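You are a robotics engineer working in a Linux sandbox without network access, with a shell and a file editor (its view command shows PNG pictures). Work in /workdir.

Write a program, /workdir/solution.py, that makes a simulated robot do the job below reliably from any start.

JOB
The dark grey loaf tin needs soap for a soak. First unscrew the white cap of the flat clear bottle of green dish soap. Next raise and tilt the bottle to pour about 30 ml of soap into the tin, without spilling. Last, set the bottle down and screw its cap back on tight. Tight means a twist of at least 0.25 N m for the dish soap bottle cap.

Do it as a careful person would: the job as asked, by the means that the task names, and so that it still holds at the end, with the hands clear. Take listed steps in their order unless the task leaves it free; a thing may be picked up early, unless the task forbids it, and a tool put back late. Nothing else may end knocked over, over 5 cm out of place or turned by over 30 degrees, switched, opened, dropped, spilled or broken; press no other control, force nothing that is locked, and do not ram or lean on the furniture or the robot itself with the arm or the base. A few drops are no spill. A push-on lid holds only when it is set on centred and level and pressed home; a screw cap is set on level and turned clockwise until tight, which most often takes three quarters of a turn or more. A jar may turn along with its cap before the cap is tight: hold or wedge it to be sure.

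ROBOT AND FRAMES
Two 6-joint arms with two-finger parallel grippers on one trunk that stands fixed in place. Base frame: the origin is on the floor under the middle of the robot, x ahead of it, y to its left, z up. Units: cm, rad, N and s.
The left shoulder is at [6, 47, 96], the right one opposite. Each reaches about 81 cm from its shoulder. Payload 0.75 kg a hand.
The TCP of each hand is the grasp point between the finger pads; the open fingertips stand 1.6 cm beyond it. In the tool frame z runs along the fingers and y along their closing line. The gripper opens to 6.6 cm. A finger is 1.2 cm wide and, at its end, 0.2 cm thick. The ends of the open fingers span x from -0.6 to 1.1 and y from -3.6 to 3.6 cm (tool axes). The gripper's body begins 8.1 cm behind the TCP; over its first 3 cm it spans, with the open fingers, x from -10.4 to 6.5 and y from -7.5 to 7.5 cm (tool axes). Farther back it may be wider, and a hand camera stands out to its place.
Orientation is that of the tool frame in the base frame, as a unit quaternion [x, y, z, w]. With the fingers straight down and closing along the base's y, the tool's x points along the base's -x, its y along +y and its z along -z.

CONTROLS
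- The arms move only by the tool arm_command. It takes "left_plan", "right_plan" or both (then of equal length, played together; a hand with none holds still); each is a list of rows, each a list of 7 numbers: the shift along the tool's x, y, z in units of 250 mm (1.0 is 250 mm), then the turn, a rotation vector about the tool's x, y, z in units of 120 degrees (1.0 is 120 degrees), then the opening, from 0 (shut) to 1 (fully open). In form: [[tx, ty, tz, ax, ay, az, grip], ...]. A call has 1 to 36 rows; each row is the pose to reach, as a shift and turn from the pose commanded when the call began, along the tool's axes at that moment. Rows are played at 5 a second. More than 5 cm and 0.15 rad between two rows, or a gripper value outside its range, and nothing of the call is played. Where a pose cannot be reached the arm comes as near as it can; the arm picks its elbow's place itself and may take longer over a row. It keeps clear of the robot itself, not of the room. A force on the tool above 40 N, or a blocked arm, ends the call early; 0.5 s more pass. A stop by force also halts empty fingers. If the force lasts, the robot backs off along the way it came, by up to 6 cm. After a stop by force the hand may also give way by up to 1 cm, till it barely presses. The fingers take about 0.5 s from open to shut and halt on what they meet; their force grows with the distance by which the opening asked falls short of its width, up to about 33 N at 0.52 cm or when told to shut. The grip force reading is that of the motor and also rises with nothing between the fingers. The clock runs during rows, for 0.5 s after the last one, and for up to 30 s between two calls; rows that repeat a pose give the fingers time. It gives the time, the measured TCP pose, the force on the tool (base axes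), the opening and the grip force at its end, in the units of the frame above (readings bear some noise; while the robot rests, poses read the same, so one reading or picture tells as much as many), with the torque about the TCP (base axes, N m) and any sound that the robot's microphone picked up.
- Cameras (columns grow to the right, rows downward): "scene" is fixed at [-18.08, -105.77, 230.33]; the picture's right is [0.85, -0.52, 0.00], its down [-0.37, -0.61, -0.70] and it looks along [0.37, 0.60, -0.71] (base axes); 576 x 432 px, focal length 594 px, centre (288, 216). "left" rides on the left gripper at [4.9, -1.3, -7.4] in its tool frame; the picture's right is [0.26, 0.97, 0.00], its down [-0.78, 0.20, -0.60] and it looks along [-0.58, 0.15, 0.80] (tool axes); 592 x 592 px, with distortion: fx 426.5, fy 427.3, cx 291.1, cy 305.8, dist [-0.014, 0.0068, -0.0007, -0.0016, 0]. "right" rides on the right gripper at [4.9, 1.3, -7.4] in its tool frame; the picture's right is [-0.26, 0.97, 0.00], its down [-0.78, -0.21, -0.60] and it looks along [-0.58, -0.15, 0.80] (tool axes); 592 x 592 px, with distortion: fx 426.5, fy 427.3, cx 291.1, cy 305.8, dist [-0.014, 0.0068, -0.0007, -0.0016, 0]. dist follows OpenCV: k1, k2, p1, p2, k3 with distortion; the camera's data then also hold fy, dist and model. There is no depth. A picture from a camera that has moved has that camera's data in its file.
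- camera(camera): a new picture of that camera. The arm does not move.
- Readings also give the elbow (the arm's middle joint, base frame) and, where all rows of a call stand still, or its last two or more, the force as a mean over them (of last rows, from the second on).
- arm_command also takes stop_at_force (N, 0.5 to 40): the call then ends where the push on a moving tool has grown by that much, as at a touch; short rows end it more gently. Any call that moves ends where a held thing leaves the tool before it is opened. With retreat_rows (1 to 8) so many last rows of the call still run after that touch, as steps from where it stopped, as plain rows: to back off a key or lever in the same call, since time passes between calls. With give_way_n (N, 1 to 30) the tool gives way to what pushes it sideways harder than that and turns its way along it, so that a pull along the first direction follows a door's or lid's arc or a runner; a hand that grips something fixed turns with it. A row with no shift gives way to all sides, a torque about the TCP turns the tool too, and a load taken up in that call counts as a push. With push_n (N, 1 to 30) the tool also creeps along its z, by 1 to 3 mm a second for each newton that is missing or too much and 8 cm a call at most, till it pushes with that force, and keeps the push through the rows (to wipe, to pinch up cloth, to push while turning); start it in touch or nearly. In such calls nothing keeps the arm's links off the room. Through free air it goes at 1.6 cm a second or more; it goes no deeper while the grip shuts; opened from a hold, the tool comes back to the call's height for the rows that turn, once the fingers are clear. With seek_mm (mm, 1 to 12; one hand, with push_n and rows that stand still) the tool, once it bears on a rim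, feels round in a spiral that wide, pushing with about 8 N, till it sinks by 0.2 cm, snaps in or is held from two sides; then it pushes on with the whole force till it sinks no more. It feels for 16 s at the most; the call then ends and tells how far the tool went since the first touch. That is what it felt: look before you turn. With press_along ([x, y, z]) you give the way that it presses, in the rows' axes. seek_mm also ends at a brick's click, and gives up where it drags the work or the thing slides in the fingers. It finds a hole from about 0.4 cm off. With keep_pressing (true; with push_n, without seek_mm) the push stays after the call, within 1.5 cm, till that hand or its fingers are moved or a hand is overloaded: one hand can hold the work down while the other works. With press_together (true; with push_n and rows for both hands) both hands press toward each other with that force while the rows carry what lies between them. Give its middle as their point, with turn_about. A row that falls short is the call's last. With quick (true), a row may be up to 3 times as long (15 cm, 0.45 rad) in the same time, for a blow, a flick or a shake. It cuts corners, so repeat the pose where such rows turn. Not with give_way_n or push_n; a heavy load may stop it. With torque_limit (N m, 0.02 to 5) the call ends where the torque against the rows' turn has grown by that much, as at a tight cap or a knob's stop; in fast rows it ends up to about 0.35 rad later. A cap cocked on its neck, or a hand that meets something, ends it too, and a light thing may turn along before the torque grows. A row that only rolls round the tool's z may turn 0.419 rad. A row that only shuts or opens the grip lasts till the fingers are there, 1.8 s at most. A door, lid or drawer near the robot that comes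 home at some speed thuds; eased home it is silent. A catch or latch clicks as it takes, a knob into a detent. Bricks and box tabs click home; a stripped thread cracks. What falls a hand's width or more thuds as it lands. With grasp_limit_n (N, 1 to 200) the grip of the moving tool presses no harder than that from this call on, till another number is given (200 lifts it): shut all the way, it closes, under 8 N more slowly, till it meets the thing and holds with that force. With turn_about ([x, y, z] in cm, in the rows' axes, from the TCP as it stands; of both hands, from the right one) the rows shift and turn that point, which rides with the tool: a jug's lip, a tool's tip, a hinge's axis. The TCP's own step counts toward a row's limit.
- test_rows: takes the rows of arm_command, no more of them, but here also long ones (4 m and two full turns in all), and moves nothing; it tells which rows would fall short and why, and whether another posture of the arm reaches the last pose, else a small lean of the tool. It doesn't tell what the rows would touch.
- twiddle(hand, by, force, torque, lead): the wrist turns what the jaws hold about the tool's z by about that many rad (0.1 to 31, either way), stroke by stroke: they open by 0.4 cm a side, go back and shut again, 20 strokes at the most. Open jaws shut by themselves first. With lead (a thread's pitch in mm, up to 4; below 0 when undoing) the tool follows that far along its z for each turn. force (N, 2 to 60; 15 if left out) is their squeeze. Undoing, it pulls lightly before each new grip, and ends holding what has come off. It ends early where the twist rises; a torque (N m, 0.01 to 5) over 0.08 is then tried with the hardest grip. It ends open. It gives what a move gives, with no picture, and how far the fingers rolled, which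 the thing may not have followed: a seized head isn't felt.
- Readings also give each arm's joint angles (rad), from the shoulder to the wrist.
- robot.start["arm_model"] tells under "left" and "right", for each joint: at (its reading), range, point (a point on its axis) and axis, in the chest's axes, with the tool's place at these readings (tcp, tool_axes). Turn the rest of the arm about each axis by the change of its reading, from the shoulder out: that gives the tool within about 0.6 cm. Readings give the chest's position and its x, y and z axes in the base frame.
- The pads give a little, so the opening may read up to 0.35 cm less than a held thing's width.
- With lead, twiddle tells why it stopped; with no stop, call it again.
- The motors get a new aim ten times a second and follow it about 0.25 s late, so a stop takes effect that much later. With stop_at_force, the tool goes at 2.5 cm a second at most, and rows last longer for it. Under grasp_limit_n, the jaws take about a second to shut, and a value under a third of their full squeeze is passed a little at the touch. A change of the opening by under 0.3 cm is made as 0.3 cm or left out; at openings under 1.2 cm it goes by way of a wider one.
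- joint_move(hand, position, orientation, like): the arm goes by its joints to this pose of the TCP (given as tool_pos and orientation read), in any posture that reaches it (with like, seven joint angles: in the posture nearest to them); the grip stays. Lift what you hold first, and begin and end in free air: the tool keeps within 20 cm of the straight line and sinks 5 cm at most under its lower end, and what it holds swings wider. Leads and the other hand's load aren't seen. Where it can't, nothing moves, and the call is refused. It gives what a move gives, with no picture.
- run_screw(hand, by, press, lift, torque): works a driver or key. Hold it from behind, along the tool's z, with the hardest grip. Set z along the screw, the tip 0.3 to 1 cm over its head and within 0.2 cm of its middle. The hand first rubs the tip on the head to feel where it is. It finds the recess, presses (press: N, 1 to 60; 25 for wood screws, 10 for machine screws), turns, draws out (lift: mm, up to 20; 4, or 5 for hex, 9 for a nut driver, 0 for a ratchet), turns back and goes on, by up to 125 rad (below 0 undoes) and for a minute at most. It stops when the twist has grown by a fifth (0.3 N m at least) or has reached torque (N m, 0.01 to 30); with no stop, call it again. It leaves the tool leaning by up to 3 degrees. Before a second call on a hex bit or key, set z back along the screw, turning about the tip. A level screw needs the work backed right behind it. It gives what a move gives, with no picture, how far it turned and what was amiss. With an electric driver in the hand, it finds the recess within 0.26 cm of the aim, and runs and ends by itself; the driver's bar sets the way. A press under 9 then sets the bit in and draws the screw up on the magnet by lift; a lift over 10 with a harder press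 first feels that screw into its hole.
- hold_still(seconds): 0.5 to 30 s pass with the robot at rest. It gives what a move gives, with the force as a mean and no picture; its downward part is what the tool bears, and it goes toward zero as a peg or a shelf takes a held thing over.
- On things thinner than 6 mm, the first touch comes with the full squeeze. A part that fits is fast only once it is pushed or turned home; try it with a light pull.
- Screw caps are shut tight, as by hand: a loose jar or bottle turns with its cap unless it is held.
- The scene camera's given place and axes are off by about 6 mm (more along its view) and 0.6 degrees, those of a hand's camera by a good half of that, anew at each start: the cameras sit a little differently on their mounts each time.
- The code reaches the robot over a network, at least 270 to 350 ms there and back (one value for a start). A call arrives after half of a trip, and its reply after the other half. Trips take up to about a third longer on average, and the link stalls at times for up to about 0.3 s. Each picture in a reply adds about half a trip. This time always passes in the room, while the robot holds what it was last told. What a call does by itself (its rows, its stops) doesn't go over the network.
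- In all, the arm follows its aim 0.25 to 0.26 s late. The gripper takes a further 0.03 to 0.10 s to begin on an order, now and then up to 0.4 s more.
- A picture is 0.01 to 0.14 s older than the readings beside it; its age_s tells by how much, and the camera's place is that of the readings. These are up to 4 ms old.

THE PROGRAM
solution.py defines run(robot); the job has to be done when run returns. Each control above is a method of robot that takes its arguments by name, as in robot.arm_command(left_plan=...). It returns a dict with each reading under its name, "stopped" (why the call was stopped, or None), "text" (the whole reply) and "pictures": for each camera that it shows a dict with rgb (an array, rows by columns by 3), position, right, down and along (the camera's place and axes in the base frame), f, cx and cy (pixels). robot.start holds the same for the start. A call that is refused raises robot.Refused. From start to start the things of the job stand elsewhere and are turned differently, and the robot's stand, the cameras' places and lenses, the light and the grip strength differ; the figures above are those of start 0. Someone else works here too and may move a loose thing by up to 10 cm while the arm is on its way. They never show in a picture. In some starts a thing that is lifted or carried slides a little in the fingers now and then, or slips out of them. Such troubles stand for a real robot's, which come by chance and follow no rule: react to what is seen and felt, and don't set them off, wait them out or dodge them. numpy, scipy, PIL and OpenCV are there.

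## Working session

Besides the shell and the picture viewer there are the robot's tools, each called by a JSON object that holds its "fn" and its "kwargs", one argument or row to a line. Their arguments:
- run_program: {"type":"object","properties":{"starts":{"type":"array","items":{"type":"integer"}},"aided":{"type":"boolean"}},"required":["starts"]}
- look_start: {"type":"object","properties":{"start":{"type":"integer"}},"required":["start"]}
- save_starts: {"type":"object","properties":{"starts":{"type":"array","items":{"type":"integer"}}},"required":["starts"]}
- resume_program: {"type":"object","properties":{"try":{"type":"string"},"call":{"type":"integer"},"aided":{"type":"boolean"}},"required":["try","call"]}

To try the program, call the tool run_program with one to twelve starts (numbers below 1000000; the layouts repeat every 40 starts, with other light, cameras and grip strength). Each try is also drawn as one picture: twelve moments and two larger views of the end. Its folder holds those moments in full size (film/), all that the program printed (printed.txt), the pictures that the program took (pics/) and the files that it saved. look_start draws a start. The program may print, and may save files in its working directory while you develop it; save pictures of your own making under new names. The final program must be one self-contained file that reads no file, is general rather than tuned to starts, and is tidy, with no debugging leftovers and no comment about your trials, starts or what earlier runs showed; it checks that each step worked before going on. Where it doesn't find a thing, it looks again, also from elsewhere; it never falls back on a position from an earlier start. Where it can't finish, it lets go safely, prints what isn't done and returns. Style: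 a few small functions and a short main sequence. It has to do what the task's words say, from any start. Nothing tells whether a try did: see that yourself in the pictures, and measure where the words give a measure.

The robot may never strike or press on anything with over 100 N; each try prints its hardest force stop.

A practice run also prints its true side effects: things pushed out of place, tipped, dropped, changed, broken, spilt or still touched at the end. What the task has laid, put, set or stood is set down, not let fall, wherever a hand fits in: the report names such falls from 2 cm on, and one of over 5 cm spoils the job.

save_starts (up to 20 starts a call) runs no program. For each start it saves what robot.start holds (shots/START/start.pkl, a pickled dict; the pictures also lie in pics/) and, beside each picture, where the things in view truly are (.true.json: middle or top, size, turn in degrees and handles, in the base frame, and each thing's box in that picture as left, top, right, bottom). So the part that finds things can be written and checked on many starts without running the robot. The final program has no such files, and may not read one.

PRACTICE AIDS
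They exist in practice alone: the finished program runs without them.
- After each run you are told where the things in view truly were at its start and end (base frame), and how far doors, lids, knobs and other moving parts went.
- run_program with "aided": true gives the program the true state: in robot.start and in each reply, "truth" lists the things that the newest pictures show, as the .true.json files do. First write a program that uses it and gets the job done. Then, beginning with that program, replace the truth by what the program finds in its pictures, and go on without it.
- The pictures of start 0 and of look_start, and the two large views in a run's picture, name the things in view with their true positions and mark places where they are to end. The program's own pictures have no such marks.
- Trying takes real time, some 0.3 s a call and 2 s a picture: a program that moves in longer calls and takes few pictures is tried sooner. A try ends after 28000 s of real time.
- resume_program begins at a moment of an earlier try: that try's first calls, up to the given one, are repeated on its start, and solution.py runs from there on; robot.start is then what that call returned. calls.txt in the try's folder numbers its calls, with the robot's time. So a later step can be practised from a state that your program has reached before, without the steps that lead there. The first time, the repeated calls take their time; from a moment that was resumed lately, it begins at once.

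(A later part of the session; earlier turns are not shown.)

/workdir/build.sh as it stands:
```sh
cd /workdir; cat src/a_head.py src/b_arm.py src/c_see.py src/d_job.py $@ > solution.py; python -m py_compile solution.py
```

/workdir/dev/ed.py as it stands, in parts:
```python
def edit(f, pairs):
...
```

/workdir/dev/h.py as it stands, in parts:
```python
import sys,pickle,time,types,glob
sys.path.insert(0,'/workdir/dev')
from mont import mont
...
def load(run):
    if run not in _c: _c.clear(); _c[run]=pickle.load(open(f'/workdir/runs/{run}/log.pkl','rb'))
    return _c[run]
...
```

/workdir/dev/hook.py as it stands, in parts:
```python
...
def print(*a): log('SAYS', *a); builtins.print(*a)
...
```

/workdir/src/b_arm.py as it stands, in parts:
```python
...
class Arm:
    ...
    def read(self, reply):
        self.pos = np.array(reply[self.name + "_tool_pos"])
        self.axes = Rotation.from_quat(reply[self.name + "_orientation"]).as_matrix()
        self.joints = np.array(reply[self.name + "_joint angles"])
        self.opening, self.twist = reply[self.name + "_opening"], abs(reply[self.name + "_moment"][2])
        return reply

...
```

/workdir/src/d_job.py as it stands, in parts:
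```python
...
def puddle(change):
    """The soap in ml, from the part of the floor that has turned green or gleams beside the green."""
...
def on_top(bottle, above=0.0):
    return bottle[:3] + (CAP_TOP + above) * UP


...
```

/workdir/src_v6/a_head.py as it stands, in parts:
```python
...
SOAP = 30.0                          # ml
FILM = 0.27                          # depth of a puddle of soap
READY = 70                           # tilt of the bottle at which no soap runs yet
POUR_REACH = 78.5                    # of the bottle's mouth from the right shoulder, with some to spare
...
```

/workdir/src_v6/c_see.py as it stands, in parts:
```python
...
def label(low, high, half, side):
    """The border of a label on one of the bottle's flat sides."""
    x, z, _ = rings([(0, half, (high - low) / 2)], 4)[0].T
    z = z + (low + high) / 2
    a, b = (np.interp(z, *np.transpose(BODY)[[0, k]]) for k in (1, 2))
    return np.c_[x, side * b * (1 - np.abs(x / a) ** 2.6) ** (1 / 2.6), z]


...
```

```bash
cd /workdir && cat src/d_job.py
```

```text
# ---------------------------------------------------------------- finding things

def overview(arm, heading, pitch):
    """A picture from high up, and the middle of the worktop that it shows."""
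    axes = attitude(heading, pitch, 165)
    arm.go(arm.shoulder + 23 * ahead(heading) + 50.5 * UP + arm.HAND * axes[:, 2], axes, within=4)
    return arm.look(), arm.shoulder + 62 * ahead(heading)


def find_tin(left):
    """The tin's pose, and the x of the worktop's front edge, where its speckles end."""
    for heading, pitch in ((-35, 38), (-20, 34), (-50, 42), (-35, 30)):
        view, middle = overview(left, heading, pitch)
        tin, fit = view.find(TIN, [*middle[:2], COUNTER, 0], [22, 25, 1.5, 100], 0.8, 30000)
        if fit > 0.6:
            x, y = np.mgrid[45:18:-0.25, 0:28:0.125]
            at = view.pixels(view.place(np.dstack([x, y, 0 * x]).reshape(-1, 3), tin[None] * [0, 0, 1, 0, 1, 1]))
            grey = np.log(view.sample(view.rgb, at.reshape(x.shape)).mean(axis=2) + 10)
            grain = np.median(np.abs(ndimage.gaussian_filter1d(grey, 1.5) - ndimage.gaussian_filter1d(grey, 4)), axis=1)
            return tin, x[np.argmax(np.cumsum(grain - 0.45 * np.percentile(grain, 80))), 0]
    raise Failed("the tin is not to be seen")


def search_bottle(view, middle, reach):
    """The pose of the bottle under one of the white caps in view, or None."""
    found = [(None, 0.4)]
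    for place in view.caps(middle, reach)[:4]:
        if max(fit for _, fit in found) < 0.5:
            found += [view.find(BOTTLE, [*place, yaw], [7, 7, 2, 30], 0.3, 1500, CAP_TOP) for yaw in range(0, 360, 45)]
    return max(found, key=lambda pose_and_fit: pose_and_fit[1])[0]


def close_in(arm, bottle, pitch, roll, looks):
    """The bottle's pose as this arm reads it, from looks ever nearer to its top; None if it isn't there."""
    for back, above, reach in looks:
        if bottle is not None:
            heading = arm.facing(bottle)
            arm.go(on_top(bottle, above) - back * ahead(heading), attitude(heading, pitch, roll), within=1)
            bottle = search_bottle(arm.look(), bottle, reach)
    return bottle


def from_front(right, guess):
    return close_in(right, guess, 0, 165, ((12, 6, 13), (5.5, 2.5, 5)))


def from_above(left, guess):
    """Two looks half a turn apart cancel the camera's own offset."""
    first = close_in(left, guess, 90, 0, ((8, 6, 12), (0, 2.5, 4)))
    if first is None:
        raise Failed("the left hand doesn't see the bottle")
    left.go(on_top(first, 2.5), attitude(left.facing(first), 90, 160), 0.8)
    second, fit = left.look().find(BOTTLE, first[:4], [2, 2, 1, 20], 0.25)
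    return (first + second) / 2 if fit > 0.4 else first


def find_bottle(right):
    for heading, pitch in ((36, 32), (50, 36), (22, 32), (62, 45), (36, 24)):
        bottle = from_front(right, search_bottle(*overview(right, heading, pitch), 24))
        if bottle is not None:
            return bottle
    raise Failed("the bottle is not to be seen")


def floor_colour(view, tin):
    """The logarithm of the colours on the tin's floor; nan where it doesn't show."""
    at = view.pixels(view.place(FLOOR.reshape(-1, 3), tin[None])).reshape(FLOOR.shape[:2])
    shown = view.sample(view.free, at) & ~behind_rim(FLOOR, turn(UP, -tin[3]) @ (view.eye - tin[:3]))
    return np.where(shown[..., None], np.log(view.sample(cv2.GaussianBlur(view.rgb, (0, 0), 1), at) + 10), np.nan)


def puddle(change):
    """The soap in ml, from the part of the floor that has turned green or gleams beside the green."""
    green, light = change @ [-0.5, 1, -0.5] > 0.06, change[..., 0]
    parts, count = ndimage.label(ndimage.binary_opening(green, iterations=2))
    if not count:
        return 0.0
    sizes = np.bincount(parts.ravel()) * (np.arange(count + 1) > 0)
    gleam = light > np.nanmedian(light[~green]) + 0.14
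    wet = ndimage.binary_dilation(sizes[parts] > 0.15 * sizes.max(), iterations=10, mask=green | gleam).astype(np.uint8)
    cv2.fillConvexPoly(wet, cv2.convexHull(cv2.findNonZero(wet)), 1)
    nearest_shown = ndimage.distance_transform_edt(np.isnan(light), return_distances=False, return_indices=True)
    return FILM * 0.2 ** 2 * wet[tuple(nearest_shown)].sum()


def on_top(bottle, above=0.0):
    return bottle[:3] + (CAP_TOP + above) * UP


def plumb(pose):
    """The turn that sets a hand truly level, from the lean that its camera saw."""
    return Rotation.from_rotvec([*pose[4:], 0], degrees=True).as_matrix()


def on_tin(points, tin):
    return np.asarray(points) @ turn(UP, tin[3]).T + tin[:3]


def tin_gap(points, tin):
    beyond = np.abs((points - tin[:3]) @ turn(UP, tin[3]))[..., :2] - [12.5, 6.5]
    return np.linalg.norm(np.maximum(beyond, 0), axis=-1) + np.minimum(beyond.max(axis=-1), 0)


def worktop_points(x_from, x_to, y_from, y_to):
    return np.mgrid[x_from:x_to:0.5, y_from:y_to:0.5, COUNTER:COUNTER + 1].reshape(3, -1).T


# ---------------------------------------------------------------- the job

class Job:
    def __init__(self, robot):
        self.robot, self.left, self.right = robot, Arm(robot, "left"), Arm(robot, "right")
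        self.spot = None             # where the bottle is opened and closed
        self.dragged = np.zeros(3)   # how far the tin has been drawn from its place
        self.trail = []              # the right arm's way since it raised the open bottle
        self.cap = "tight"
        self.soap = 0.0

    # The tin

    def drag_tin(self, shift):
        """The left hand pinches the tin's rim, well away from the bottle, and slides it along."""
        left, tin = self.left, self.tin
        rims, walls = on_tin(PINCHES * [1, 1, 0] + 6.2 * UP, tin), tin[3] + PINCHES[:, 2]
        room = 57 - np.maximum(left.distance(rims), left.distance(rims + shift))
        if self.spot is not None:
            room = np.minimum(room, np.linalg.norm((rims - self.spot)[:, :2], axis=1) - 15)
        best = np.argmax(room - 0.9 * np.maximum(room, 0) - [2 * abs(ahead(wall) @ unit(shift)) for wall in walls])
        rim, heading = rims[best], left.facing(rims[best])
        axes = plumb(tin) @ attitude(heading, 80, wrap(heading - walls[best], 180))
        try:
            left.go(rim - 20 * axes[:, 2], axes, 8)
            left.go(rim - 6 * axes[:, 2], axes, 1)
            left.go(rim, axes, 0.5, step=1.5)
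            if left.fingers(0) > 0.15:
                left.glide(rim + shift, axes)
        except Failed as trouble:
            print("The tin wasn't moved:", trouble)
        led = left.pos - rim
        left.withdraw(7)
        left.go(left.pos - 13 * left.axes[:, 2], within=8)
        self.tin, _ = find_tin(left)
        self.dragged += min(np.array([led, (self.tin - tin)[:3]]) * [1, 1, 0], key=np.linalg.norm)

    def pull_tin(self, reach):
        """Draw the tin nearer if the bottle's mouth wouldn't get well over it."""
        self.tin, _ = find_tin(self.left)
        for _ in range(4):
            short = self.right.distance(on_tin(INSIDE, self.tin)).min() - reach
            if short > 0:
                self.drag_tin(-(short + 1.5) * ahead(self.right.facing(self.tin)))

    def return_tin(self):
        """Slide the tin back if it has been drawn far."""
        for _ in range(4):
            if np.linalg.norm(self.dragged) > 3.3:
                self.tin, _ = find_tin(self.left)
                self.drag_tin(unit(self.dragged) - self.dragged)
        self.park()

    # Getting hold of the bottle

    def choose_spot(self):
        """A place for the bottle that both hands reach, clear of the tin and of the worktop's edge."""
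        self.tin, edge = find_tin(self.left)

        def room(p):
            hand = p + np.array([[-8, -7.5, 0], [-14, -7.5, 0]]) @ turn(UP, self.right.facing(p)).T
            return min(2 * (p[0] - edge - 4.5), tin_gap(p, self.tin) - 6, tin_gap(hand, self.tin).min() - 2,
                       42 - self.left.distance(p), 75.5 - self.right.distance(p))
        self.spot = max(worktop_points(edge, 50, 0, 40), key=room)
        self.heading = self.right.facing(self.spot)

    def way_round_tin(self, start):
        """The corner of the shortest way to the spot that keeps the bottle off the tin."""
        corners = worktop_points(self.spot[0] - 2, max(start[0], self.spot[0]) + 1,
                                 min(start[1], self.spot[1]) - 5, self.spot[1])
        share = np.linspace(0.1, 1, 19)[:, None, None]
        legs = [end + share * (corners - end) for end in (start, self.spot)]
        gap = tin_gap(np.concatenate(legs), self.tin).min(axis=0)
        length = sum(np.linalg.norm((corners - end)[:, :2], axis=1) for end in (start, self.spot))
        return corners[np.argmin(length - 20 * np.minimum(gap, 9.5))]

    def fetch(self, bottle):
        """The right hand takes the bottle by its cap and stands it where both hands reach it."""
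        right = self.right
        cap, heading = on_top(bottle, -0.95), right.facing(bottle)
        axes = plumb(bottle) @ attitude(heading, 0)
        right.go(cap - 5.5 * ahead(heading) + 3 * UP, axes, 1)
        right.go(cap - 4.5 * ahead(heading), axes, 0.3)
        right.go(cap, axes, 0.3, step=1.5)
        if not 2.4 < right.fingers(0) < 3.3:
            raise Failed("the right hand missed the cap")
        right.rest()
        self.choose_spot()
        right.go(cap + 1.5 * UP, axes, 0.4, step=1.5)
        for place in (self.way_round_tin(bottle[:3]), self.spot):
            right.glide(np.r_[place[:2], cap[2] + 1.5], turn(UP, right.facing(place) - heading) @ axes)
        right.lower(np.r_[self.spot[:2], cap[2]], turn(UP, self.heading - heading) @ axes)
        self.let_go()

    def park(self):
        """The left hand waits above the height of the bottle and out of its way."""
        self.left.go(self.left.shoulder + [21, 0, 24], attitude(0, 90), within=3)

    def let_go(self):
        """Both hands open and draw back, where they are low enough to be near something."""
        if self.left.pos[2] < COUNTER + 26:
            self.left.withdraw(max(COUNTER + 26 - self.left.pos[2], 3.5))
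        self.park()
        if self.right.pos[2] < COUNTER + 26:
            self.right.withdraw(7)
            self.right.withdraw(8)

    def grip_cap(self, roll, depth):
        """The left hand takes the cap from above; much deeper, its fingertips would reach the bottle's shoulder."""
        left, bottle = self.left, self.bottle
        self.upright = plumb(bottle) @ attitude(left.facing(bottle), 90)
        axes = self.upright @ turn(UP, roll)
        left.go(on_top(bottle, 2.5), axes, 0.4)
        left.go(on_top(bottle, -depth), axes, 0.15, step=1.5)
        left.rest()
        return 2.6 < left.fingers(0) < 3.3

    def square_up(self):
        """The left hand turns the bottle's narrow side to the right hand, and draws it nearer if it stands far off."""
        left, bottle = self.left, self.spot
        for _ in range(4):
            bottle = self.bottle = from_above(left, bottle)
            askew = wrap(self.heading - bottle[3], 180)
            shift = (self.spot - bottle[:3]) * [1, 1, 0]
            far = np.linalg.norm(shift) > 5 or left.distance(bottle[:3]) > max(left.distance(self.spot) + 1, 43.5)
            if abs(askew) < 10 and not far:
                return self.park()
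            if self.grip_cap(80, 0.4):
                if far:
                    pos, axes = left.pos, left.axes
                    for place in (pos + 1.2 * UP, pos + shift + 1.2 * UP, pos + shift):
                        left.go(place, axes, step=1.5)
                    left.rest()
                left.roll(-np.radians(askew), rate=0.15)
            left.withdraw(3)
        raise Failed("the bottle couldn't be placed to suit both hands")

    def hold_bottle(self):
        right = self.right
        bottle = from_front(right, self.bottle)
        if bottle is None or np.linalg.norm(bottle[:2] - self.bottle[:2]) > 5:
            raise Failed("the right hand doesn't see the bottle where it stood")
        self.level = plumb(bottle)
        waist, axes = self.stand = bottle[:3] + WAIST_HEIGHT * UP, self.level @ attitude(self.heading, 0)
        right.go(on_top(bottle, 2.5) - 8 * ahead(self.heading), axes, 1)
        right.go(waist - 7 * ahead(self.heading), axes, 0.4)
        right.go(waist, axes, 0.3, step=1.5)
        self.grip_waist()

    def grip_waist(self):
        """The right hand closes on the bottle's flat sides and holds it down on the worktop."""
        if not 3.2 < self.right.fingers(0) < 4.6:
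            raise Failed("the right hand didn't get hold of the bottle")
        self.right.rest(1.5)

    # Opening

    def right_height(self):
        self.right.read(self.robot.hold_still(seconds=0.5))
        return self.right.pos[2]

    def unscrew(self):
        left = self.left
        for _ in range(3):
            self.bottle = from_above(left, self.bottle)
            if self.grip_cap(160, 0.75):
                self.seat, standing, self.cap = left.pos, self.right_height(), "loose"
                self.offset = (self.right.pos - left.pos) * [1, 1, 0]     # how differently the arms read one place
                left.roll(-5.6, rise=0.3, rate=0.25)
                left.go(self.seat + 3 * UP, step=1, within=3)
                if left.fingers(0) > 2.6 and left.pos[2] - self.seat[2] - (self.right_height() - standing) > 1.2:
                    self.cap = "off"
                    return left.go(self.seat + 5 * UP, within=1.5, step=2)
                left.go(self.seat + 0.5 * UP, step=1)
            left.withdraw(4)
        raise Failed("the cap didn't come off")

    def open_bottle(self):
        for tries_left in range(5)[::-1]:
            bottle = find_bottle(self.right)
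            try:
                self.fetch(bottle)
                self.square_up()
                self.hold_bottle()
                return self.unscrew()
            except Failed as trouble:
                if not tries_left or self.cap != "tight":
                    raise
                print("Beginning again:", trouble)
                self.let_go()

    # Pouring

    def carry(self, pos, axes):
        """Take the open bottle to a pose that it will pass again on its way back."""
        self.right.go(pos, axes, within=1.5, step=2.5)
        self.trail.append(self.right.joints)

    def raise_bottle(self):
        """Lift the bottle into a pose in which the wrist bends down, the way that leaves it room to roll."""
        right, (waist, axes) = self.right, self.stand
        for _ in range(3):
            try:
                right.go(waist + 1.5 * UP, axes, step=1.5)
                self.carry(waist + 8 * UP, axes)
                return self.carry(right.shoulder + 66 * ahead(self.heading) + 22 * UP, attitude(self.heading, 15))
            except Slipped:
                self.trail = []
                right.fingers(1)
                right.go(waist, axes, 0.3, step=1.5)
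                self.grip_waist()
        raise Failed("the bottle keeps slipping out of the right hand")

    def tipped(self, point, tilt):
        """The right hand's pose with the bottle tilted so far towards a point."""
        heading = self.right.facing(point) - 25
        pos = point + self.offset - (MOUTH_HEIGHT - WAIST_HEIGHT + 0.8) * ahead(heading + 90)
        pos -= 4 * (1 - tilt / READY) * ahead(heading)
        pos[2] = COUNTER + np.interp(tilt, [0, 30, READY], [29, 24, 19.2])
        return pos, self.level @ attitude(heading, 0, -tilt)

    def pour_point(self):
        """The point nearest to the tin's middle over which the right hand can bring the bottle's mouth."""
        points = on_tin(INSIDE, self.tin)
        stretch = np.array([self.right.stretch(*self.tipped(p, READY)) for p in points])
        if stretch.min() > Arm.LONGEST + 0.003:
            raise Failed("the tin stands out of reach")
        return points[np.argmin(np.linalg.norm(INSIDE * [1, 3, 0], axis=1) + 2000 * np.maximum(stretch - 0.985, 0))]

    def watch_pose(self):
        """A pose high beside the tin from which the left hand, cap and all, sees it past its fingers."""
        left, heading = self.left, self.left.facing(self.tin) - 10
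        for pitch in range(68, 40, -2):
            axes = attitude(heading, pitch, wrap(heading - self.tin[3] + 150, 180) - 60) @ PAST_FINGERS
            pos = self.tin[:3] + 3 * UP - 42 * attitude(heading, pitch)[:, 2] - axes @ LEFT_CAMERA
            if left.stretch(pos, axes) < 0.97:
                break
        return pos, axes

    def make_way(self):
        """The left hand keeps out of the bottle's way between the spot and the tin."""
        pos, axes = self.watch_pose()
        self.left.go(np.maximum(pos, [0, self.spot[1] + 14, 0]), axes, within=2)

    def aim_mouth(self):
        """Bring the bottle's mouth over the tin, where it stands now; gives a picture of that."""
        for tilt in (0, 30):
            self.carry(*self.tipped(self.pour_point(), tilt))
        for _ in range(5):
            self.right.go(*self.tipped(self.pour_point(), READY), within=0.4, step=2)
            self.right.rest()
            self.left.go(*self.watch_pose(), within=2)
            self.left.rest()
            view = self.left.look()
            tin, fit = view.find(TIN, self.tin[:4], [12, 12, 1.5, 40], 0.6, 20000)
            before, self.tin = self.tin, tin if fit > 0.5 else find_tin(self.left)[0]
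            if fit > 0.5 and np.linalg.norm((tin - before)[:2]) < 1:
                return view
        raise Failed("the bottle couldn't be aimed at the tin")

    def pour(self):
        """Dip the bottle's mouth again and again, deeper while little runs, until the puddle has its size."""
        self.make_way()
        self.raise_bottle()
        first, tilt = self.aim_mouth(), READY + 10
        while tilt < 125:
            self.right.roll(-np.radians(tilt - READY), rate=0.12)
            self.right.roll(np.radians(tilt - READY), rate=0.12)
            view = self.left.look()
            then, now = (v.match(TIN, self.tin, self.tin[None], 3)[0, 0] for v in (first, view))
            if now < 0.4 * then:
                raise Failed("the tin is no longer where it stood")
            before, self.soap = self.soap, puddle(floor_colour(view, self.tin) - floor_colour(first, self.tin))
            gain, missing = self.soap - before, SOAP - self.soap
            if missing < 1 + max(gain, 0) / 2:
                return
            tilt += 2.5 if self.soap < 0.5 else np.clip((min(missing, 5) - gain) / 3, -1, 1.2)
        raise Failed("too little soap came out")

    # Closing

    def set_down(self):
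        right, (waist, axes) = self.right, self.stand
        if self.trail:
            self.make_way()
            while self.trail:
                right.drive(self.trail.pop(), step=2.5)
            right.go(waist + 4 * UP, axes, 0.4, step=2)
            right.lower(waist + 2 * UP, axes)
            right.rest()
            sunk_in = np.clip(3 * (3.8 - right.opening), 0, 1.2)     # the bottle's thickest part is behind the pads
            right.fingers(1)
            right.go(right.pos - sunk_in * right.axes[:, 2], step=1)
            self.grip_waist()

    def over_neck(self, axes):
        """Where the left hand has to be for the cap to sit tight, and how far the fingertips stand out beyond the cap."""
        left, neck, out = self.left, self.bottle, ahead(self.left.facing(self.bottle))
        for back, above in ((1.7, 6), (2.4, 3), (2.6, 3.5), (2.2, 4)):
            left.go(on_top(neck, above) - back * out, axes, 0.8)
            view = left.look()
            cap, cap_fit = view.find(CAP, [*(left.pos - (CAP_TOP - 0.5) * UP), 0], [1, 1, 1.5, 0], 0.1)
            view.hide(view.place(CAP_SKIN[0].reshape(-1, 3), cap[None])[0])
            found, fit = view.find(OPEN, [*neck[:2], self.bottle[2], self.heading], [3, 3, 0.3, 15], 0.2, 8000)
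            held, mouth = view.place(np.array([MOUTH_HEIGHT * UP]), np.array([cap, found]))[:, 0]
            if above < 6 and cap_fit > 0.5 and fit > 0.35 and np.linalg.norm((found - neck)[:2]) < 0.8:
                return left.pos + (mouth - held) @ plumb(self.bottle) + 0.1 * out, max(held[2] - left.pos[2] + 0.2, 0)
            if fit > 0.3:
                neck = found
        return np.r_[neck[:2], self.seat[2]], 0.5

    def feel_for_thread(self, goal, tips):
        """Bear down on the cap and lead it round until it has sunk over the rim; tells whether it has."""
        left = self.left
        left.bear_down([left.aim] * 12)
        sunk = max(self.seat[2] + 0.8, goal[2] + 0.7, left.pos[2] - tips - 0.85)
        for radius in (0.45, 0.6, 0.8, 1.0, 1.2):
            if left.pos[2] > sunk and left.opening > 2.5:
                left.stir(goal, radius)
        height = left.pos[2]
        left.anchor()
        return goal[2] - 0.6 < height <= sunk

    def seat_cap(self):
        left, axes = self.left, self.upright @ turn(UP, -160)
        for _ in range(4):
            goal, tips = self.over_neck(axes)
            left.go(goal + 3.5 * UP, axes, 0.3)
            left.go(goal + 2.5 * UP, axes, 0.12, step=1)
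            seated = self.feel_for_thread(goal, tips)
            if left.opening < 2.5:
                raise Slipped("the cap is lost")
            if seated:
                self.cap = "loose"
                return
            left.go(goal + 4 * UP, axes, 1, step=1)
        raise Failed("the cap didn't go onto the neck")

    def tighten(self):
        """Turn clockwise, stroke by stroke, until the twist is high twice in a row; tells whether the cap ran true."""
        left, stops, turned = self.left, 0, 0
        for _ in range(8):
            before = left.joints[6]
            left.roll(before + 2.8, rise=-0.15, rate=0.15, torque_limit=0.33)
            turned += before - left.joints[6]
            stops = stops + 1 if left.twist > 0.32 else 0
            left.rest()
            if stops > 1 and before - left.joints[6] < 0.6:
                return turned > 3
            left.fingers(0.8)
            left.roll(left.joints[6], rise=np.clip(self.seat[2] + 0.3 - left.pos[2], -1.5, 0.3))
            left.fingers(0)
        return False

    def close_bottle(self):
        self.set_down()
        for tries_left in range(3)[::-1]:
            self.seat_cap()
            if self.tighten():
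                self.cap = "tight"
                return self.let_go()
            if tries_left:
                self.left.withdraw(4)
                self.unscrew()
        raise Failed("the cap doesn't get tight")

    def lay_cap_down(self):
        if self.cap == "off" and self.left.opening > 2.5:
            place = self.spot + [0, 15, CAP_HEIGHT]
            axes = attitude(self.left.facing(place), 90)
            self.left.go(place + 26 * UP, axes, 2)
            self.left.glide(place + 3 * UP, axes)
            self.left.lower(place + 0.5 * UP, axes)

    def give_up(self):
        for step in ([self.set_down] if self.trail else []) + [self.lay_cap_down, self.let_go]:
            try:
                step()
            except (Failed, self.robot.Refused) as trouble:
                print("While letting go:", trouble)


def run(robot):
    job = Job(robot)
    try:
        for reach in (POUR_REACH, POUR_REACH - 4):
            job.pull_tin(reach)
            job.open_bottle()
            try:
                job.pour()
            except Failed as trouble:
                print("The pouring was broken off:", trouble)
            job.close_bottle()
            if job.soap > 0:
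                break
        job.return_tin()
    except (Failed, robot.Refused) as trouble:
        print("The job is not finished:", trouble)
        job.give_up()
    print(f"About {job.soap:.0f} ml of {SOAP:.0f} ml are in the tin; the cap is {job.cap}.")
```

```bash
cd /workdir && ls dev runs | tail -120 | tr '\n' ' ' && echo && for f in dev/vol.py dev/vol2.py dev/v4.py dev/e14.py dev/hook.py dev/sum.py dev/ed.py; do echo "#### $f"; cat $f; done
```

```text
vol2.py  runs: 003_start0 004_start1 005_start1 006_start1 007_start1 008_start2 008_start4 008_start5 009_start13 009_start17 009_start24 009_start3 009_start39 009_start7 010_start7 011_start7 012_start1 013_start1 013_start24 013_start3 014_start1 015_start1 016_start1 017_start1 018_start0 018_start13 018_start16 018_start17 018_start18 018_start2 018_start25 018_start30 018_start31 018_start37 018_start39 018_start9 019_start0 019_start13 019_start16 019_start17 019_start18 019_start2 019_start25 019_start30 019_start31 019_start37 019_start39 019_start9 020_start0 020_start13 020_start16 020_start17 020_start18 020_start2 020_start25 020_start30 020_start31 020_start37 020_start39 020_start9 021_start18 022_start18 023_start18 024_start10 024_start16 024_start17 024_start24 024_start3 024_start31 024_start37 024_start38 025_start1 025_start14 025_start16 025_start20 025_start27 025_start3 025_start33 025_start38 025_start5 025_start8 026_start14 026_start16 026_start18 026_start22 026_start3 026_start31 026_start35 026_start39 026_start4 026_start8 027_start43 027_start46 027_start47 027_start49 027_start51 027_start52 027_start55 027_start56 027_start57 027_start70 027_start77 027_start79 028_start56 029_start49 030_start52 031_start52 032_start56 033_start56 034_start43 035_start43 036_start49 037_start49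 038_start57 039_start57 040_start55 041_start55 
#### dev/vol.py
import sys; sys.path.insert(0,'dev')
from h import *
exec(open('/workdir/src/d_job.py').read())
def wet_of(change):
    green, light = change @ [-0.5, 1, -0.5] > 0.06, change[..., 0]
    parts, count = ndimage.label(ndimage.binary_opening(green, iterations=2))
    if not count: return np.zeros(green.shape,bool)
    sizes = np.bincount(parts.ravel()) * (np.arange(count + 1) > 0)
    gleam = light > np.nanmedian(light[~green]) + 0.14
    wet = ndimage.binary_dilation(sizes[parts] > 0.15 * sizes.max(), iterations=10, mask=green | gleam).astype(np.uint8)
    cv2.fillConvexPoly(wet, cv2.convexHull(cv2.findNonZero(wet)), 1)
    ns = ndimage.distance_transform_edt(np.isnan(light), return_distances=False, return_indices=True)
    return wet[tuple(ns)]>0
D={}
for run in sorted(d[5:] for d in glob.glob('runs/027_*')+glob.glob('runs/026_*')):
    L=load(run); A=[e for e in L if e['tag'].startswith('aim_mouth')]
    if not A: continue
    first=A[-1]; tin=first['fits'][-1][1]; f0=floor_colour(view(first),tin)
    D[run]=[(e['n'],c,wet_of(c)) for e in L if e['tag']=='pour' for c in [floor_colour(view(e),tin)-f0]]
pickle.dump(D,open('/tmp/vol.pkl','wb'))
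#### dev/vol2.py
import sys; sys.path.insert(0,'dev')
from h import *
D=pickle.load(open('/tmp/vol.pkl','rb'))
TRUE={('027_start49',159):42,('027_start57',161):39,('027_start43',158):37,('027_start56',192):31,('027_start52',155):30,('027_start55',161):29}
X=[];Y=[]
for run,S in D.items():
    S=[s for s in S if s[2].sum()*.04>2]; c0=FLOOR[S[0][2]].mean(0)
    r=np.linalg.norm(FLOOR-c0,axis=-1)
    for n,c,w in S:
        if (run,n) in TRUE or n==S[-1][0]:
            g=c@[-.5,1,-.5]; m=ndimage.binary_erosion(g>.06,iterations=2); A=w.sum()*.04
            R=np.percentile(r[w],98); t=TRUE.get((run,n),np.nan)
            print(run,n,f'A{A:.0f} c0{c0[:2]} cx{FLOOR[w].mean(0)[0]:.1f} R{R:.1f} mean(R-r){(R-r[w]).mean():.2f} g{np.median(g[m]):.3f} g75 {np.percentile(g[m],75):.3f} depth{t/A:.3f}')
#### dev/v4.py
import sys; sys.path.insert(0,'dev')
from h import *
exec(open('/workdir/src/d_job.py').read())
for run in sys.argv[1:]:
    L=load(run); first=[e for e in L if e['tag'].startswith('aim_mouth')][-1]; tin=first['fits'][-1][1]; P=[e for e in L if e['tag']=='pour']
    f0=floor_colour(view(first),tin); o=[]
    for e in P:
        c=floor_colour(view(e),tin)-f0; v=puddle(c)
        if v<.5: continue
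        g=c@[-.5,1,-.5]; m=ndimage.binary_erosion(g>.06,iterations=2)
        o.append(f"{v/FILM:.0f}:{100*np.median(g[m]):.0f}")
    print(run[4:],*o,'rgb',np.median(c[m],0)-np.nanmedian(c[g<.03],0),'floor',np.exp(np.nanmedian(f0,(0,1))).round())
#### dev/e14.py
def sync(arm, pos, axes):
    arm.read(arm.robot.joint_move(hand=arm.name, position=list(map(float, pos)), orientation=list(map(float, Rotation.from_matrix(axes).as_quat())), like=list(map(float, arm.joints)))); arm.aim = (np.array(pos), axes)
def run(robot):
    left, right = Arm(robot, 'left'), Arm(robot, 'right'); right.grip = left.grip = 0
    sync(right, right.pos + 1.0 * UP, right.axes)
    h = right.facing(right.pos)
    right.go(right.pos + [-10, -14, 1], turn(UP, -4) @ right.axes, 1, step=2)
    right.roll(-np.radians(90), rate=0.05)
    for k in range(2): robot.hold_still(seconds=15)
    left.look()
    right.roll(np.radians(90), rate=0.1)
#### dev/hook.py

# ---- development logging
import re, pickle, builtins, traceback, sys
_out = open('out.txt', 'w')
def log(*a): builtins.print(*a, file=_out, flush=True)
def print(*a): log('SAYS', *a); builtins.print(*a)
np.set_printoptions(precision=2, suppress=True, linewidth=170)
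def _where():
    f = sys._getframe(2); names = []
    while f and f.f_code.co_name != 'run':
        names.append(f.f_code.co_name); f = f.f_back
    return '<'.join(n for n in names if n not in ('send', 'drive', '<listcomp>', '<genexpr>', 'job', '_run', 'look', 'look_from', '_find', '_search', 'g', 'attempt', '_rest'))
class Spy:
    def __init__(s, robot):
        s._r = robot; s.start = robot.start; s.Refused = robot.Refused; s.LOG = []; s.last = robot.start; s.n = 0; s.T = {}; s.note(robot.start)
    def note(s, r):
        for t in r.get('truth', []): s.T[t['name']] = t
    def brief(s):
        return ' '.join(f"{k}{t['centre']} y{t['yaw']:.0f} t{t['tilt']}" for k, t in (('B', s.T.get('dish soap bottle')), ('C', s.T.get('dish soap bottle cap'))) if t)
    def __getattr__(s, name):
        f = getattr(s._r, name)
        def call(**k):
            r = f(**k); s.n += 1; s.note(r)
            if name == 'camera':
                c = k['camera']
                s.LOG.append(dict(tag=_where(), cam=c, n=s.n, pic=r['pictures'][c], r=dict(truth=list(s.T.values())), last={a: b for a, b in s.last.items() if a not in ('pictures', 'truth', 'arm_model')}))
                log(f'{s.n} PIC{len(s.LOG) - 1} {c} {_where()}')
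            elif 'time' in r:
                s.last = r; h = k.get('hand') or ('left' if 'left_plan' in k else 'right')
                ex = ' | '.join(l for l in r['text'].split('\n') if not re.match('(left|right)(_| joints allow)|chest|time|stops so', l))
                log(f"{s.n} {r['time']:.0f}s {h[0]} {_where()} {np.array(r[h + '_tool_pos'])} o{r[h + '_opening']} q{np.array(r[h + '_joint angles'])[[0, 1, 3, 4, 5, 6]]} F{np.round(r[h + '_ft_force'])} Mz{r[h + '_moment'][2]} {s.brief()} {r['stopped'] or ''} {ex}")
            return r
        return call
_SPY = [None]; _quiet = [0]; _all = []
def _report(shape, pose, fit, guess, span):
    spy = _SPY[0]; nm = {id(BOTTLE): 'BOTTLE', id(TIN): 'TIN', id(CAP): 'CAP', id(OPEN): 'OPEN'}.get(id(shape), '?')
    t = spy.T.get({'TIN': 'loaf tin', 'CAP': 'dish soap bottle cap'}.get(nm, 'dish soap bottle')); e = ''
    if t and nm != '?':
        c = np.array(t['centre'], float)
        if nm in ('BOTTLE', 'OPEN') and 'dish soap bottle cap' in spy.T and nm == 'BOTTLE': c = np.array(spy.T['dish soap bottle cap']['centre'], float)
        d = pose[:3] - c + [0, 0, {'TIN': 3.5, 'OPEN': 10.7}.get(nm, 20.8)]; e = f"err{d} yaw{wrap(pose[3] - t['yaw'], 180):.0f}" + (' MISS' if np.linalg.norm(d) > 4 else '')
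    spy.LOG[-1].setdefault('fits', []).append((nm, pose, fit, np.array(guess, float), span))
    log(f'   FIT {nm} {fit:.2f} {pose} {e}')
_find0 = View.find
def _find(self, shape, guess, span, *a, **k):
    pose, fit = _find0(self, shape, guess, span, *a, **k)
    _all.append((pose, fit))
    if not _quiet[0]: _report(shape, pose, fit, guess, span)
    return pose, fit
View.find = _find
_search0 = search_bottle
def _search(view, middle, reach):
    _quiet[0] = 1; _all.clear()
    try: pose = _search0(view, middle, reach)
    finally: _quiet[0] = 0
    p, fit = max(_all, key=lambda f: f[1])
    _report(BOTTLE, p, fit, middle, reach)
    if pose is None or len(_all) > 8: log('   SEARCH', len(_all) // 8, 'NONE' if pose is None else '')
    return pose
search_bottle = _search
_puddle0 = puddle
def puddle(g):
    v = _puddle0(g); w = ndimage.binary_opening(g @ [-.5, 1, -.5] > .06, iterations=2); J = _JOB[0]; e = ''
    if v > .5:
        c = FLOOR[w].mean(0); d = on_tin(c, J.tin) - J.pour_point(); h = J.right.facing(J.tin) - 25
        e = f'at{c[:2]} off{(d @ turn(UP, h + 90))[:2]}'
    log(f'   SOAP {v:.1f} {e} shown{np.isfinite(g).mean():.2f}'); return v
_JOB = [None]; _init0 = Job.__init__
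def _init(self, robot): _init0(self, robot); _JOB[0] = self
Job.__init__ = _init
def _after(name, *attrs):
    f = getattr(Job, name, None)
    def g(self, *a, **k):
        r = f(self, *a, **k); log('   NOTE', name, *[f'{t}={getattr(self, t, None)}' for t in attrs], r if r is not None else ''); return r
    if f: setattr(Job, name, g)
_after('choose_spot', 'spot'); _after('over_neck', 'seat'); _after('pour', 'soap'); _after('unscrew', 'offset'); _after('tighten'); _after('drag_tin', 'dragged')
_rest0 = Arm.rest
def _rest(self, *a, **k):
    log('   LAG', self.name[0], f'{self.stretch(self.pos, self.axes):.2f}', *np.round(np.degrees(self.lag[:, [0, 1, 3, 5]]).T.ravel(), 1)); return _rest0(self, *a, **k)
Arm.rest = _rest
def side_view(robot):
    right = Arm(robot, 'right'); right.read(robot.hold_still(seconds=.5))
    b = np.array(robot.T['dish soap bottle']['centre']); h = right.facing(b); R = attitude(h + 9, 36, -12)
    for d, z in ((22, 108), (18, 99)):
        pos = np.array([b[0], b[1], z]) - d * ahead(h) - R @ [4.9, 1.3, -7.4]
        if z > 100:
            right.read(robot.joint_move(hand='right', position=pos.tolist(), orientation=Rotation.from_matrix(R).as_quat().tolist())); right.aim = (pos, R)
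        else: right.send(between(right.aim, (pos, R)))
    right.look()
_run = run
def run(robot):
    spy = _SPY[0] = Spy(robot)
    try:
        _run(spy)
        if 'SIDE' in globals(): side_view(spy)
    except Exception: log(traceback.format_exc()); builtins.print(traceback.format_exc()[-600:])
    pickle.dump(spy.LOG, open('log.pkl', 'wb'))
#### dev/sum.py
import sys,re,glob
for d in sorted(glob.glob(f'/workdir/runs/{sys.argv[1]}_start*'),key=lambda d:int(d.split('start')[-1])):
    L=[re.sub(r'\s+',' ',l).replace('[ ','[').replace(' ]',']').strip() for l in open(d+'/out.txt')]; o=[]
    fits={}; soap=[]
    for i,l in enumerate(L):
        if l.startswith('FIT'):
            w=l.split(); fits.setdefault(w[1],[]).append(float(w[2]))
            if 'MISS' in l and float(w[2])>.47: o.append(f'MISS({w[1]} {w[2]} {L[i-1].split()[1]})')
        elif l.startswith('SEARCH'): o.append(l[7:]+'@'+L[i-2].split()[1])
        elif l.startswith('SAYS') and 'About' not in l: o.append('"'+l[5:110]+'"')
        elif l.startswith('SOAP'): soap.append(l)
        elif l.startswith('NOTE pour') or ('broken off' in l):
            wet=[s for s in soap if 'off' in s]; f=next((s for s in wet if float(s.split()[1])>2),'')
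            o.append(f"dry{len(soap)-len(wet)} "+','.join(str(round(float(s.split()[1]))) for s in wet)+' '+re.sub(r'(\.\d)\d',r'\1',' '.join(f.split()[2:]))); soap=[]
        elif l.startswith('NOTE drag') or 'tighten False' in l: o.append(l[5:])
        elif ('stopped' in l and 'torque' not in l) or 'out of reach' in l: o.append('STOP '+' '.join(l.split()[:4])+' '+l[l.index('stopped') if 'stopped' in l else l.index('out of'):][14:90])
        elif 'Traceback' in l: o.append('EXC')
    calls=[l for l in L if re.match(r'\d+ \d+s',l)]
    n=lambda p:sum(p in l for l in calls)
    tq=[re.search(r'Mz(\S+)',l).group(1) for l in calls if 'roll<tighten' in l and 'torque' in l]
    end=re.search(r'B\[.*?t\d+ C\[.*?t\d+',calls[-1]) if calls else None
    print(d.split('/')[-1][9:],calls[-1].split()[1] if calls else '',' '.join(f'{k[0]}{min(v):.2f}'.replace('0.','.') for k,v in fits.items()),f"stir{n('stir')} str{n('fingers<tighten')//2+1} Mz{','.join(tq).replace('-0','')}",re.sub(r'C\[[^,]*,[^,]*,','C[',end.group(0).replace(', ',',')) if end else '','|','; '.join(o))
#### dev/ed.py
def edit(f, pairs):
    f='/workdir/'+f; s=open(f).read()
    for a,b in pairs:
        if isinstance(a,tuple):
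            i=s.index(a[0]); j=s.index(a[1],i); s=s[:i]+b+s[j:]
        else:
            assert s.count(a)==1,(f,a,s.count(a)); s=s.replace(a,b)
    open(f,'w').write(s)
```

```bash
cd /workdir && cat > /tmp/e.py <<'EOF'
import sys; sys.path.insert(0,'/workdir/dev')
from ed import edit
edit('src/a_head.py', [("FILM = 0.27                          # depth of a puddle of soap\n", "")])
edit('src/d_job.py', [(("def puddle(change):", "def on_top("), '''def puddle(change):
    """The soap in ml. It covers what has turned green, or gleams beside the green; the greener, the deeper it lies."""
    tint, light = change @ [-0.5, 1, -0.5], change[..., 0]
    green = tint > 0.06
    parts, count = ndimage.label(ndimage.binary_opening(green, iterations=2))
    if not count:
        return 0.0
    sizes = np.bincount(parts.ravel()) * (np.arange(count + 1) > 0)
    gleam = light > np.nanmedian(light[~green]) + 0.14
    wet = ndimage.binary_dilation(sizes[parts] > 0.15 * sizes.max(), iterations=10, mask=green | gleam).astype(np.uint8)
    cv2.fillConvexPoly(wet, cv2.convexHull(cv2.findNonZero(wet)), 1)
    nearest_shown = ndimage.distance_transform_edt(np.isnan(light), return_distances=False, return_indices=True)
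    depth = np.clip(0.06 + 0.95 * np.percentile(tint[ndimage.binary_erosion(green, iterations=2)], 75), 0.24, 0.42)
    return depth * 0.2 ** 2 * wet[tuple(nearest_shown)].sum()


''')])
EOF
python /tmp/e.py; ls /tmp/vol.pkl && cat > dev/vol3.py <<'EOF'
import sys; sys.path.insert(0,'dev')
from h import *
exec(open('/workdir/src/d_job.py').read())
D=pickle.load(open('/tmp/vol.pkl','rb'))
for run,S in D.items():
    print(run[4:], *[f'{puddle(c):.0f}({w.sum()*.04*.27:.0f})' for n,c,w in S if w.sum()>5])
EOF
python dev/vol3.py
```

```text
/tmp/vol.pkl
start14 3(3) 12(12) 16(17) 19(19) 26(23) 29(26) 33(29)
start16 1(1) 6(6) 10(11) 11(11) 17(17) 23(21) 22(20) 23(22) 28(28)
start18 4(4) 8(8) 14(15) 15(15) 22(21) 22(21) 27(24) 33(28)
start22 7(7) 7(7) 14(14) 15(14) 22(21) 26(23) 30(26) 30(26) 37(32)
start31 2(2) 7(7) 9(9) 13(13) 18(18) 21(20) 24(22) 30(26) 33(29)
start35 7(7) 9(10) 14(15) 20(19) 25(24) 31(28)
start39 4(4) 7(8) 12(12) 15(16) 19(19) 23(22) 27(25) 31(28)
start4 1(2) 5(5) 12(11) 14(14) 17(16) 22(22) 26(25) 28(27) 30(29)
start8 1(1) 4(4) 9(10) 9(10) 14(14) 18(19) 20(20) 23(23) 27(25) 30(27) 33(29)
start43 0(0) 7(8) 10(8) 15(14) 20(19) 20(19) 26(23) 29(26) 31(28) 33(28) 36(30)
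start46 2(2) 6(7) 9(9) 12(12) 17(17) 17(17) 23(21) 26(23) 30(26) 33(28)
start47 2(2) 7(7) 11(11) 14(14) 17(17) 25(24) 28(26) 30(29)
start49 4(4) 11(10) 14(12) 19(15) 22(18) 28(20) 32(24) 37(26) 43(29)
start51 4(5) 8(9) 11(12) 15(15) 18(18) 23(23) 24(23) 28(25) 33(27) 36(28) 38(29)
start52 4(4) 7(8) 13(15) 13(15) 20(21) 21(21) 27(25) 31(28)
start55 3(3) 10(10) 10(10) 13(13) 17(16) 21(21) 24(22) 28(26) 31(28)
start56 2(2) 3(2) 13(13) 12(12) 14(12) 22(21) 23(23) 26(24) 31(29)
start57 10(10) 15(15) 15(15) 22(19) 24(22) 28(24) 31(26) 38(28)
start70 4(5) 9(9) 13(12) 19(18) 24(23) 24(23) 29(27) 33(29)
start77 7(7) 11(11) 17(17) 20(19) 22(21) 27(24) 34(30)
start79 1(2) 6(6) 9(10) 10(9) 17(16) 19(18) 19(18) 28(24) 32(28)
```

```bash
cd /workdir && sh build.sh dev/hook.py && python dev/mock.py 1 0 2>&1 | tail -5
```

```text
tilt [(40.0, 11, 'aim_mouth<pour'), (34.68, 37, 'aim_mouth<pour'), (34.68, 34, 'aim_mouth<pour')]
tiltmax [(70.0, 39, 'aim_mouth<pour'), (70.0, 38, 'aim_mouth<pour'), (70.0, 37, 'aim_mouth<pour')]
Btin [(3.08, 24, 'carry<raise_bottle<pour'), (3.19, 38, 'carry<raise_bottle<pour'), (3.76, 37, 'carry<raise_bottle<pour')]
LRpour [(12.85, 8, 'roll<pour'), (12.87, 2, 'roll<pour'), (13.06, 22, 'roll<pour')]
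sight [(54.38, 16, 'find<aim_mouth<pour'), (54.4, 39, 'find<aim_mouth<pour'), (56.24, 29, 'find<aim_mouth<pour')]
```

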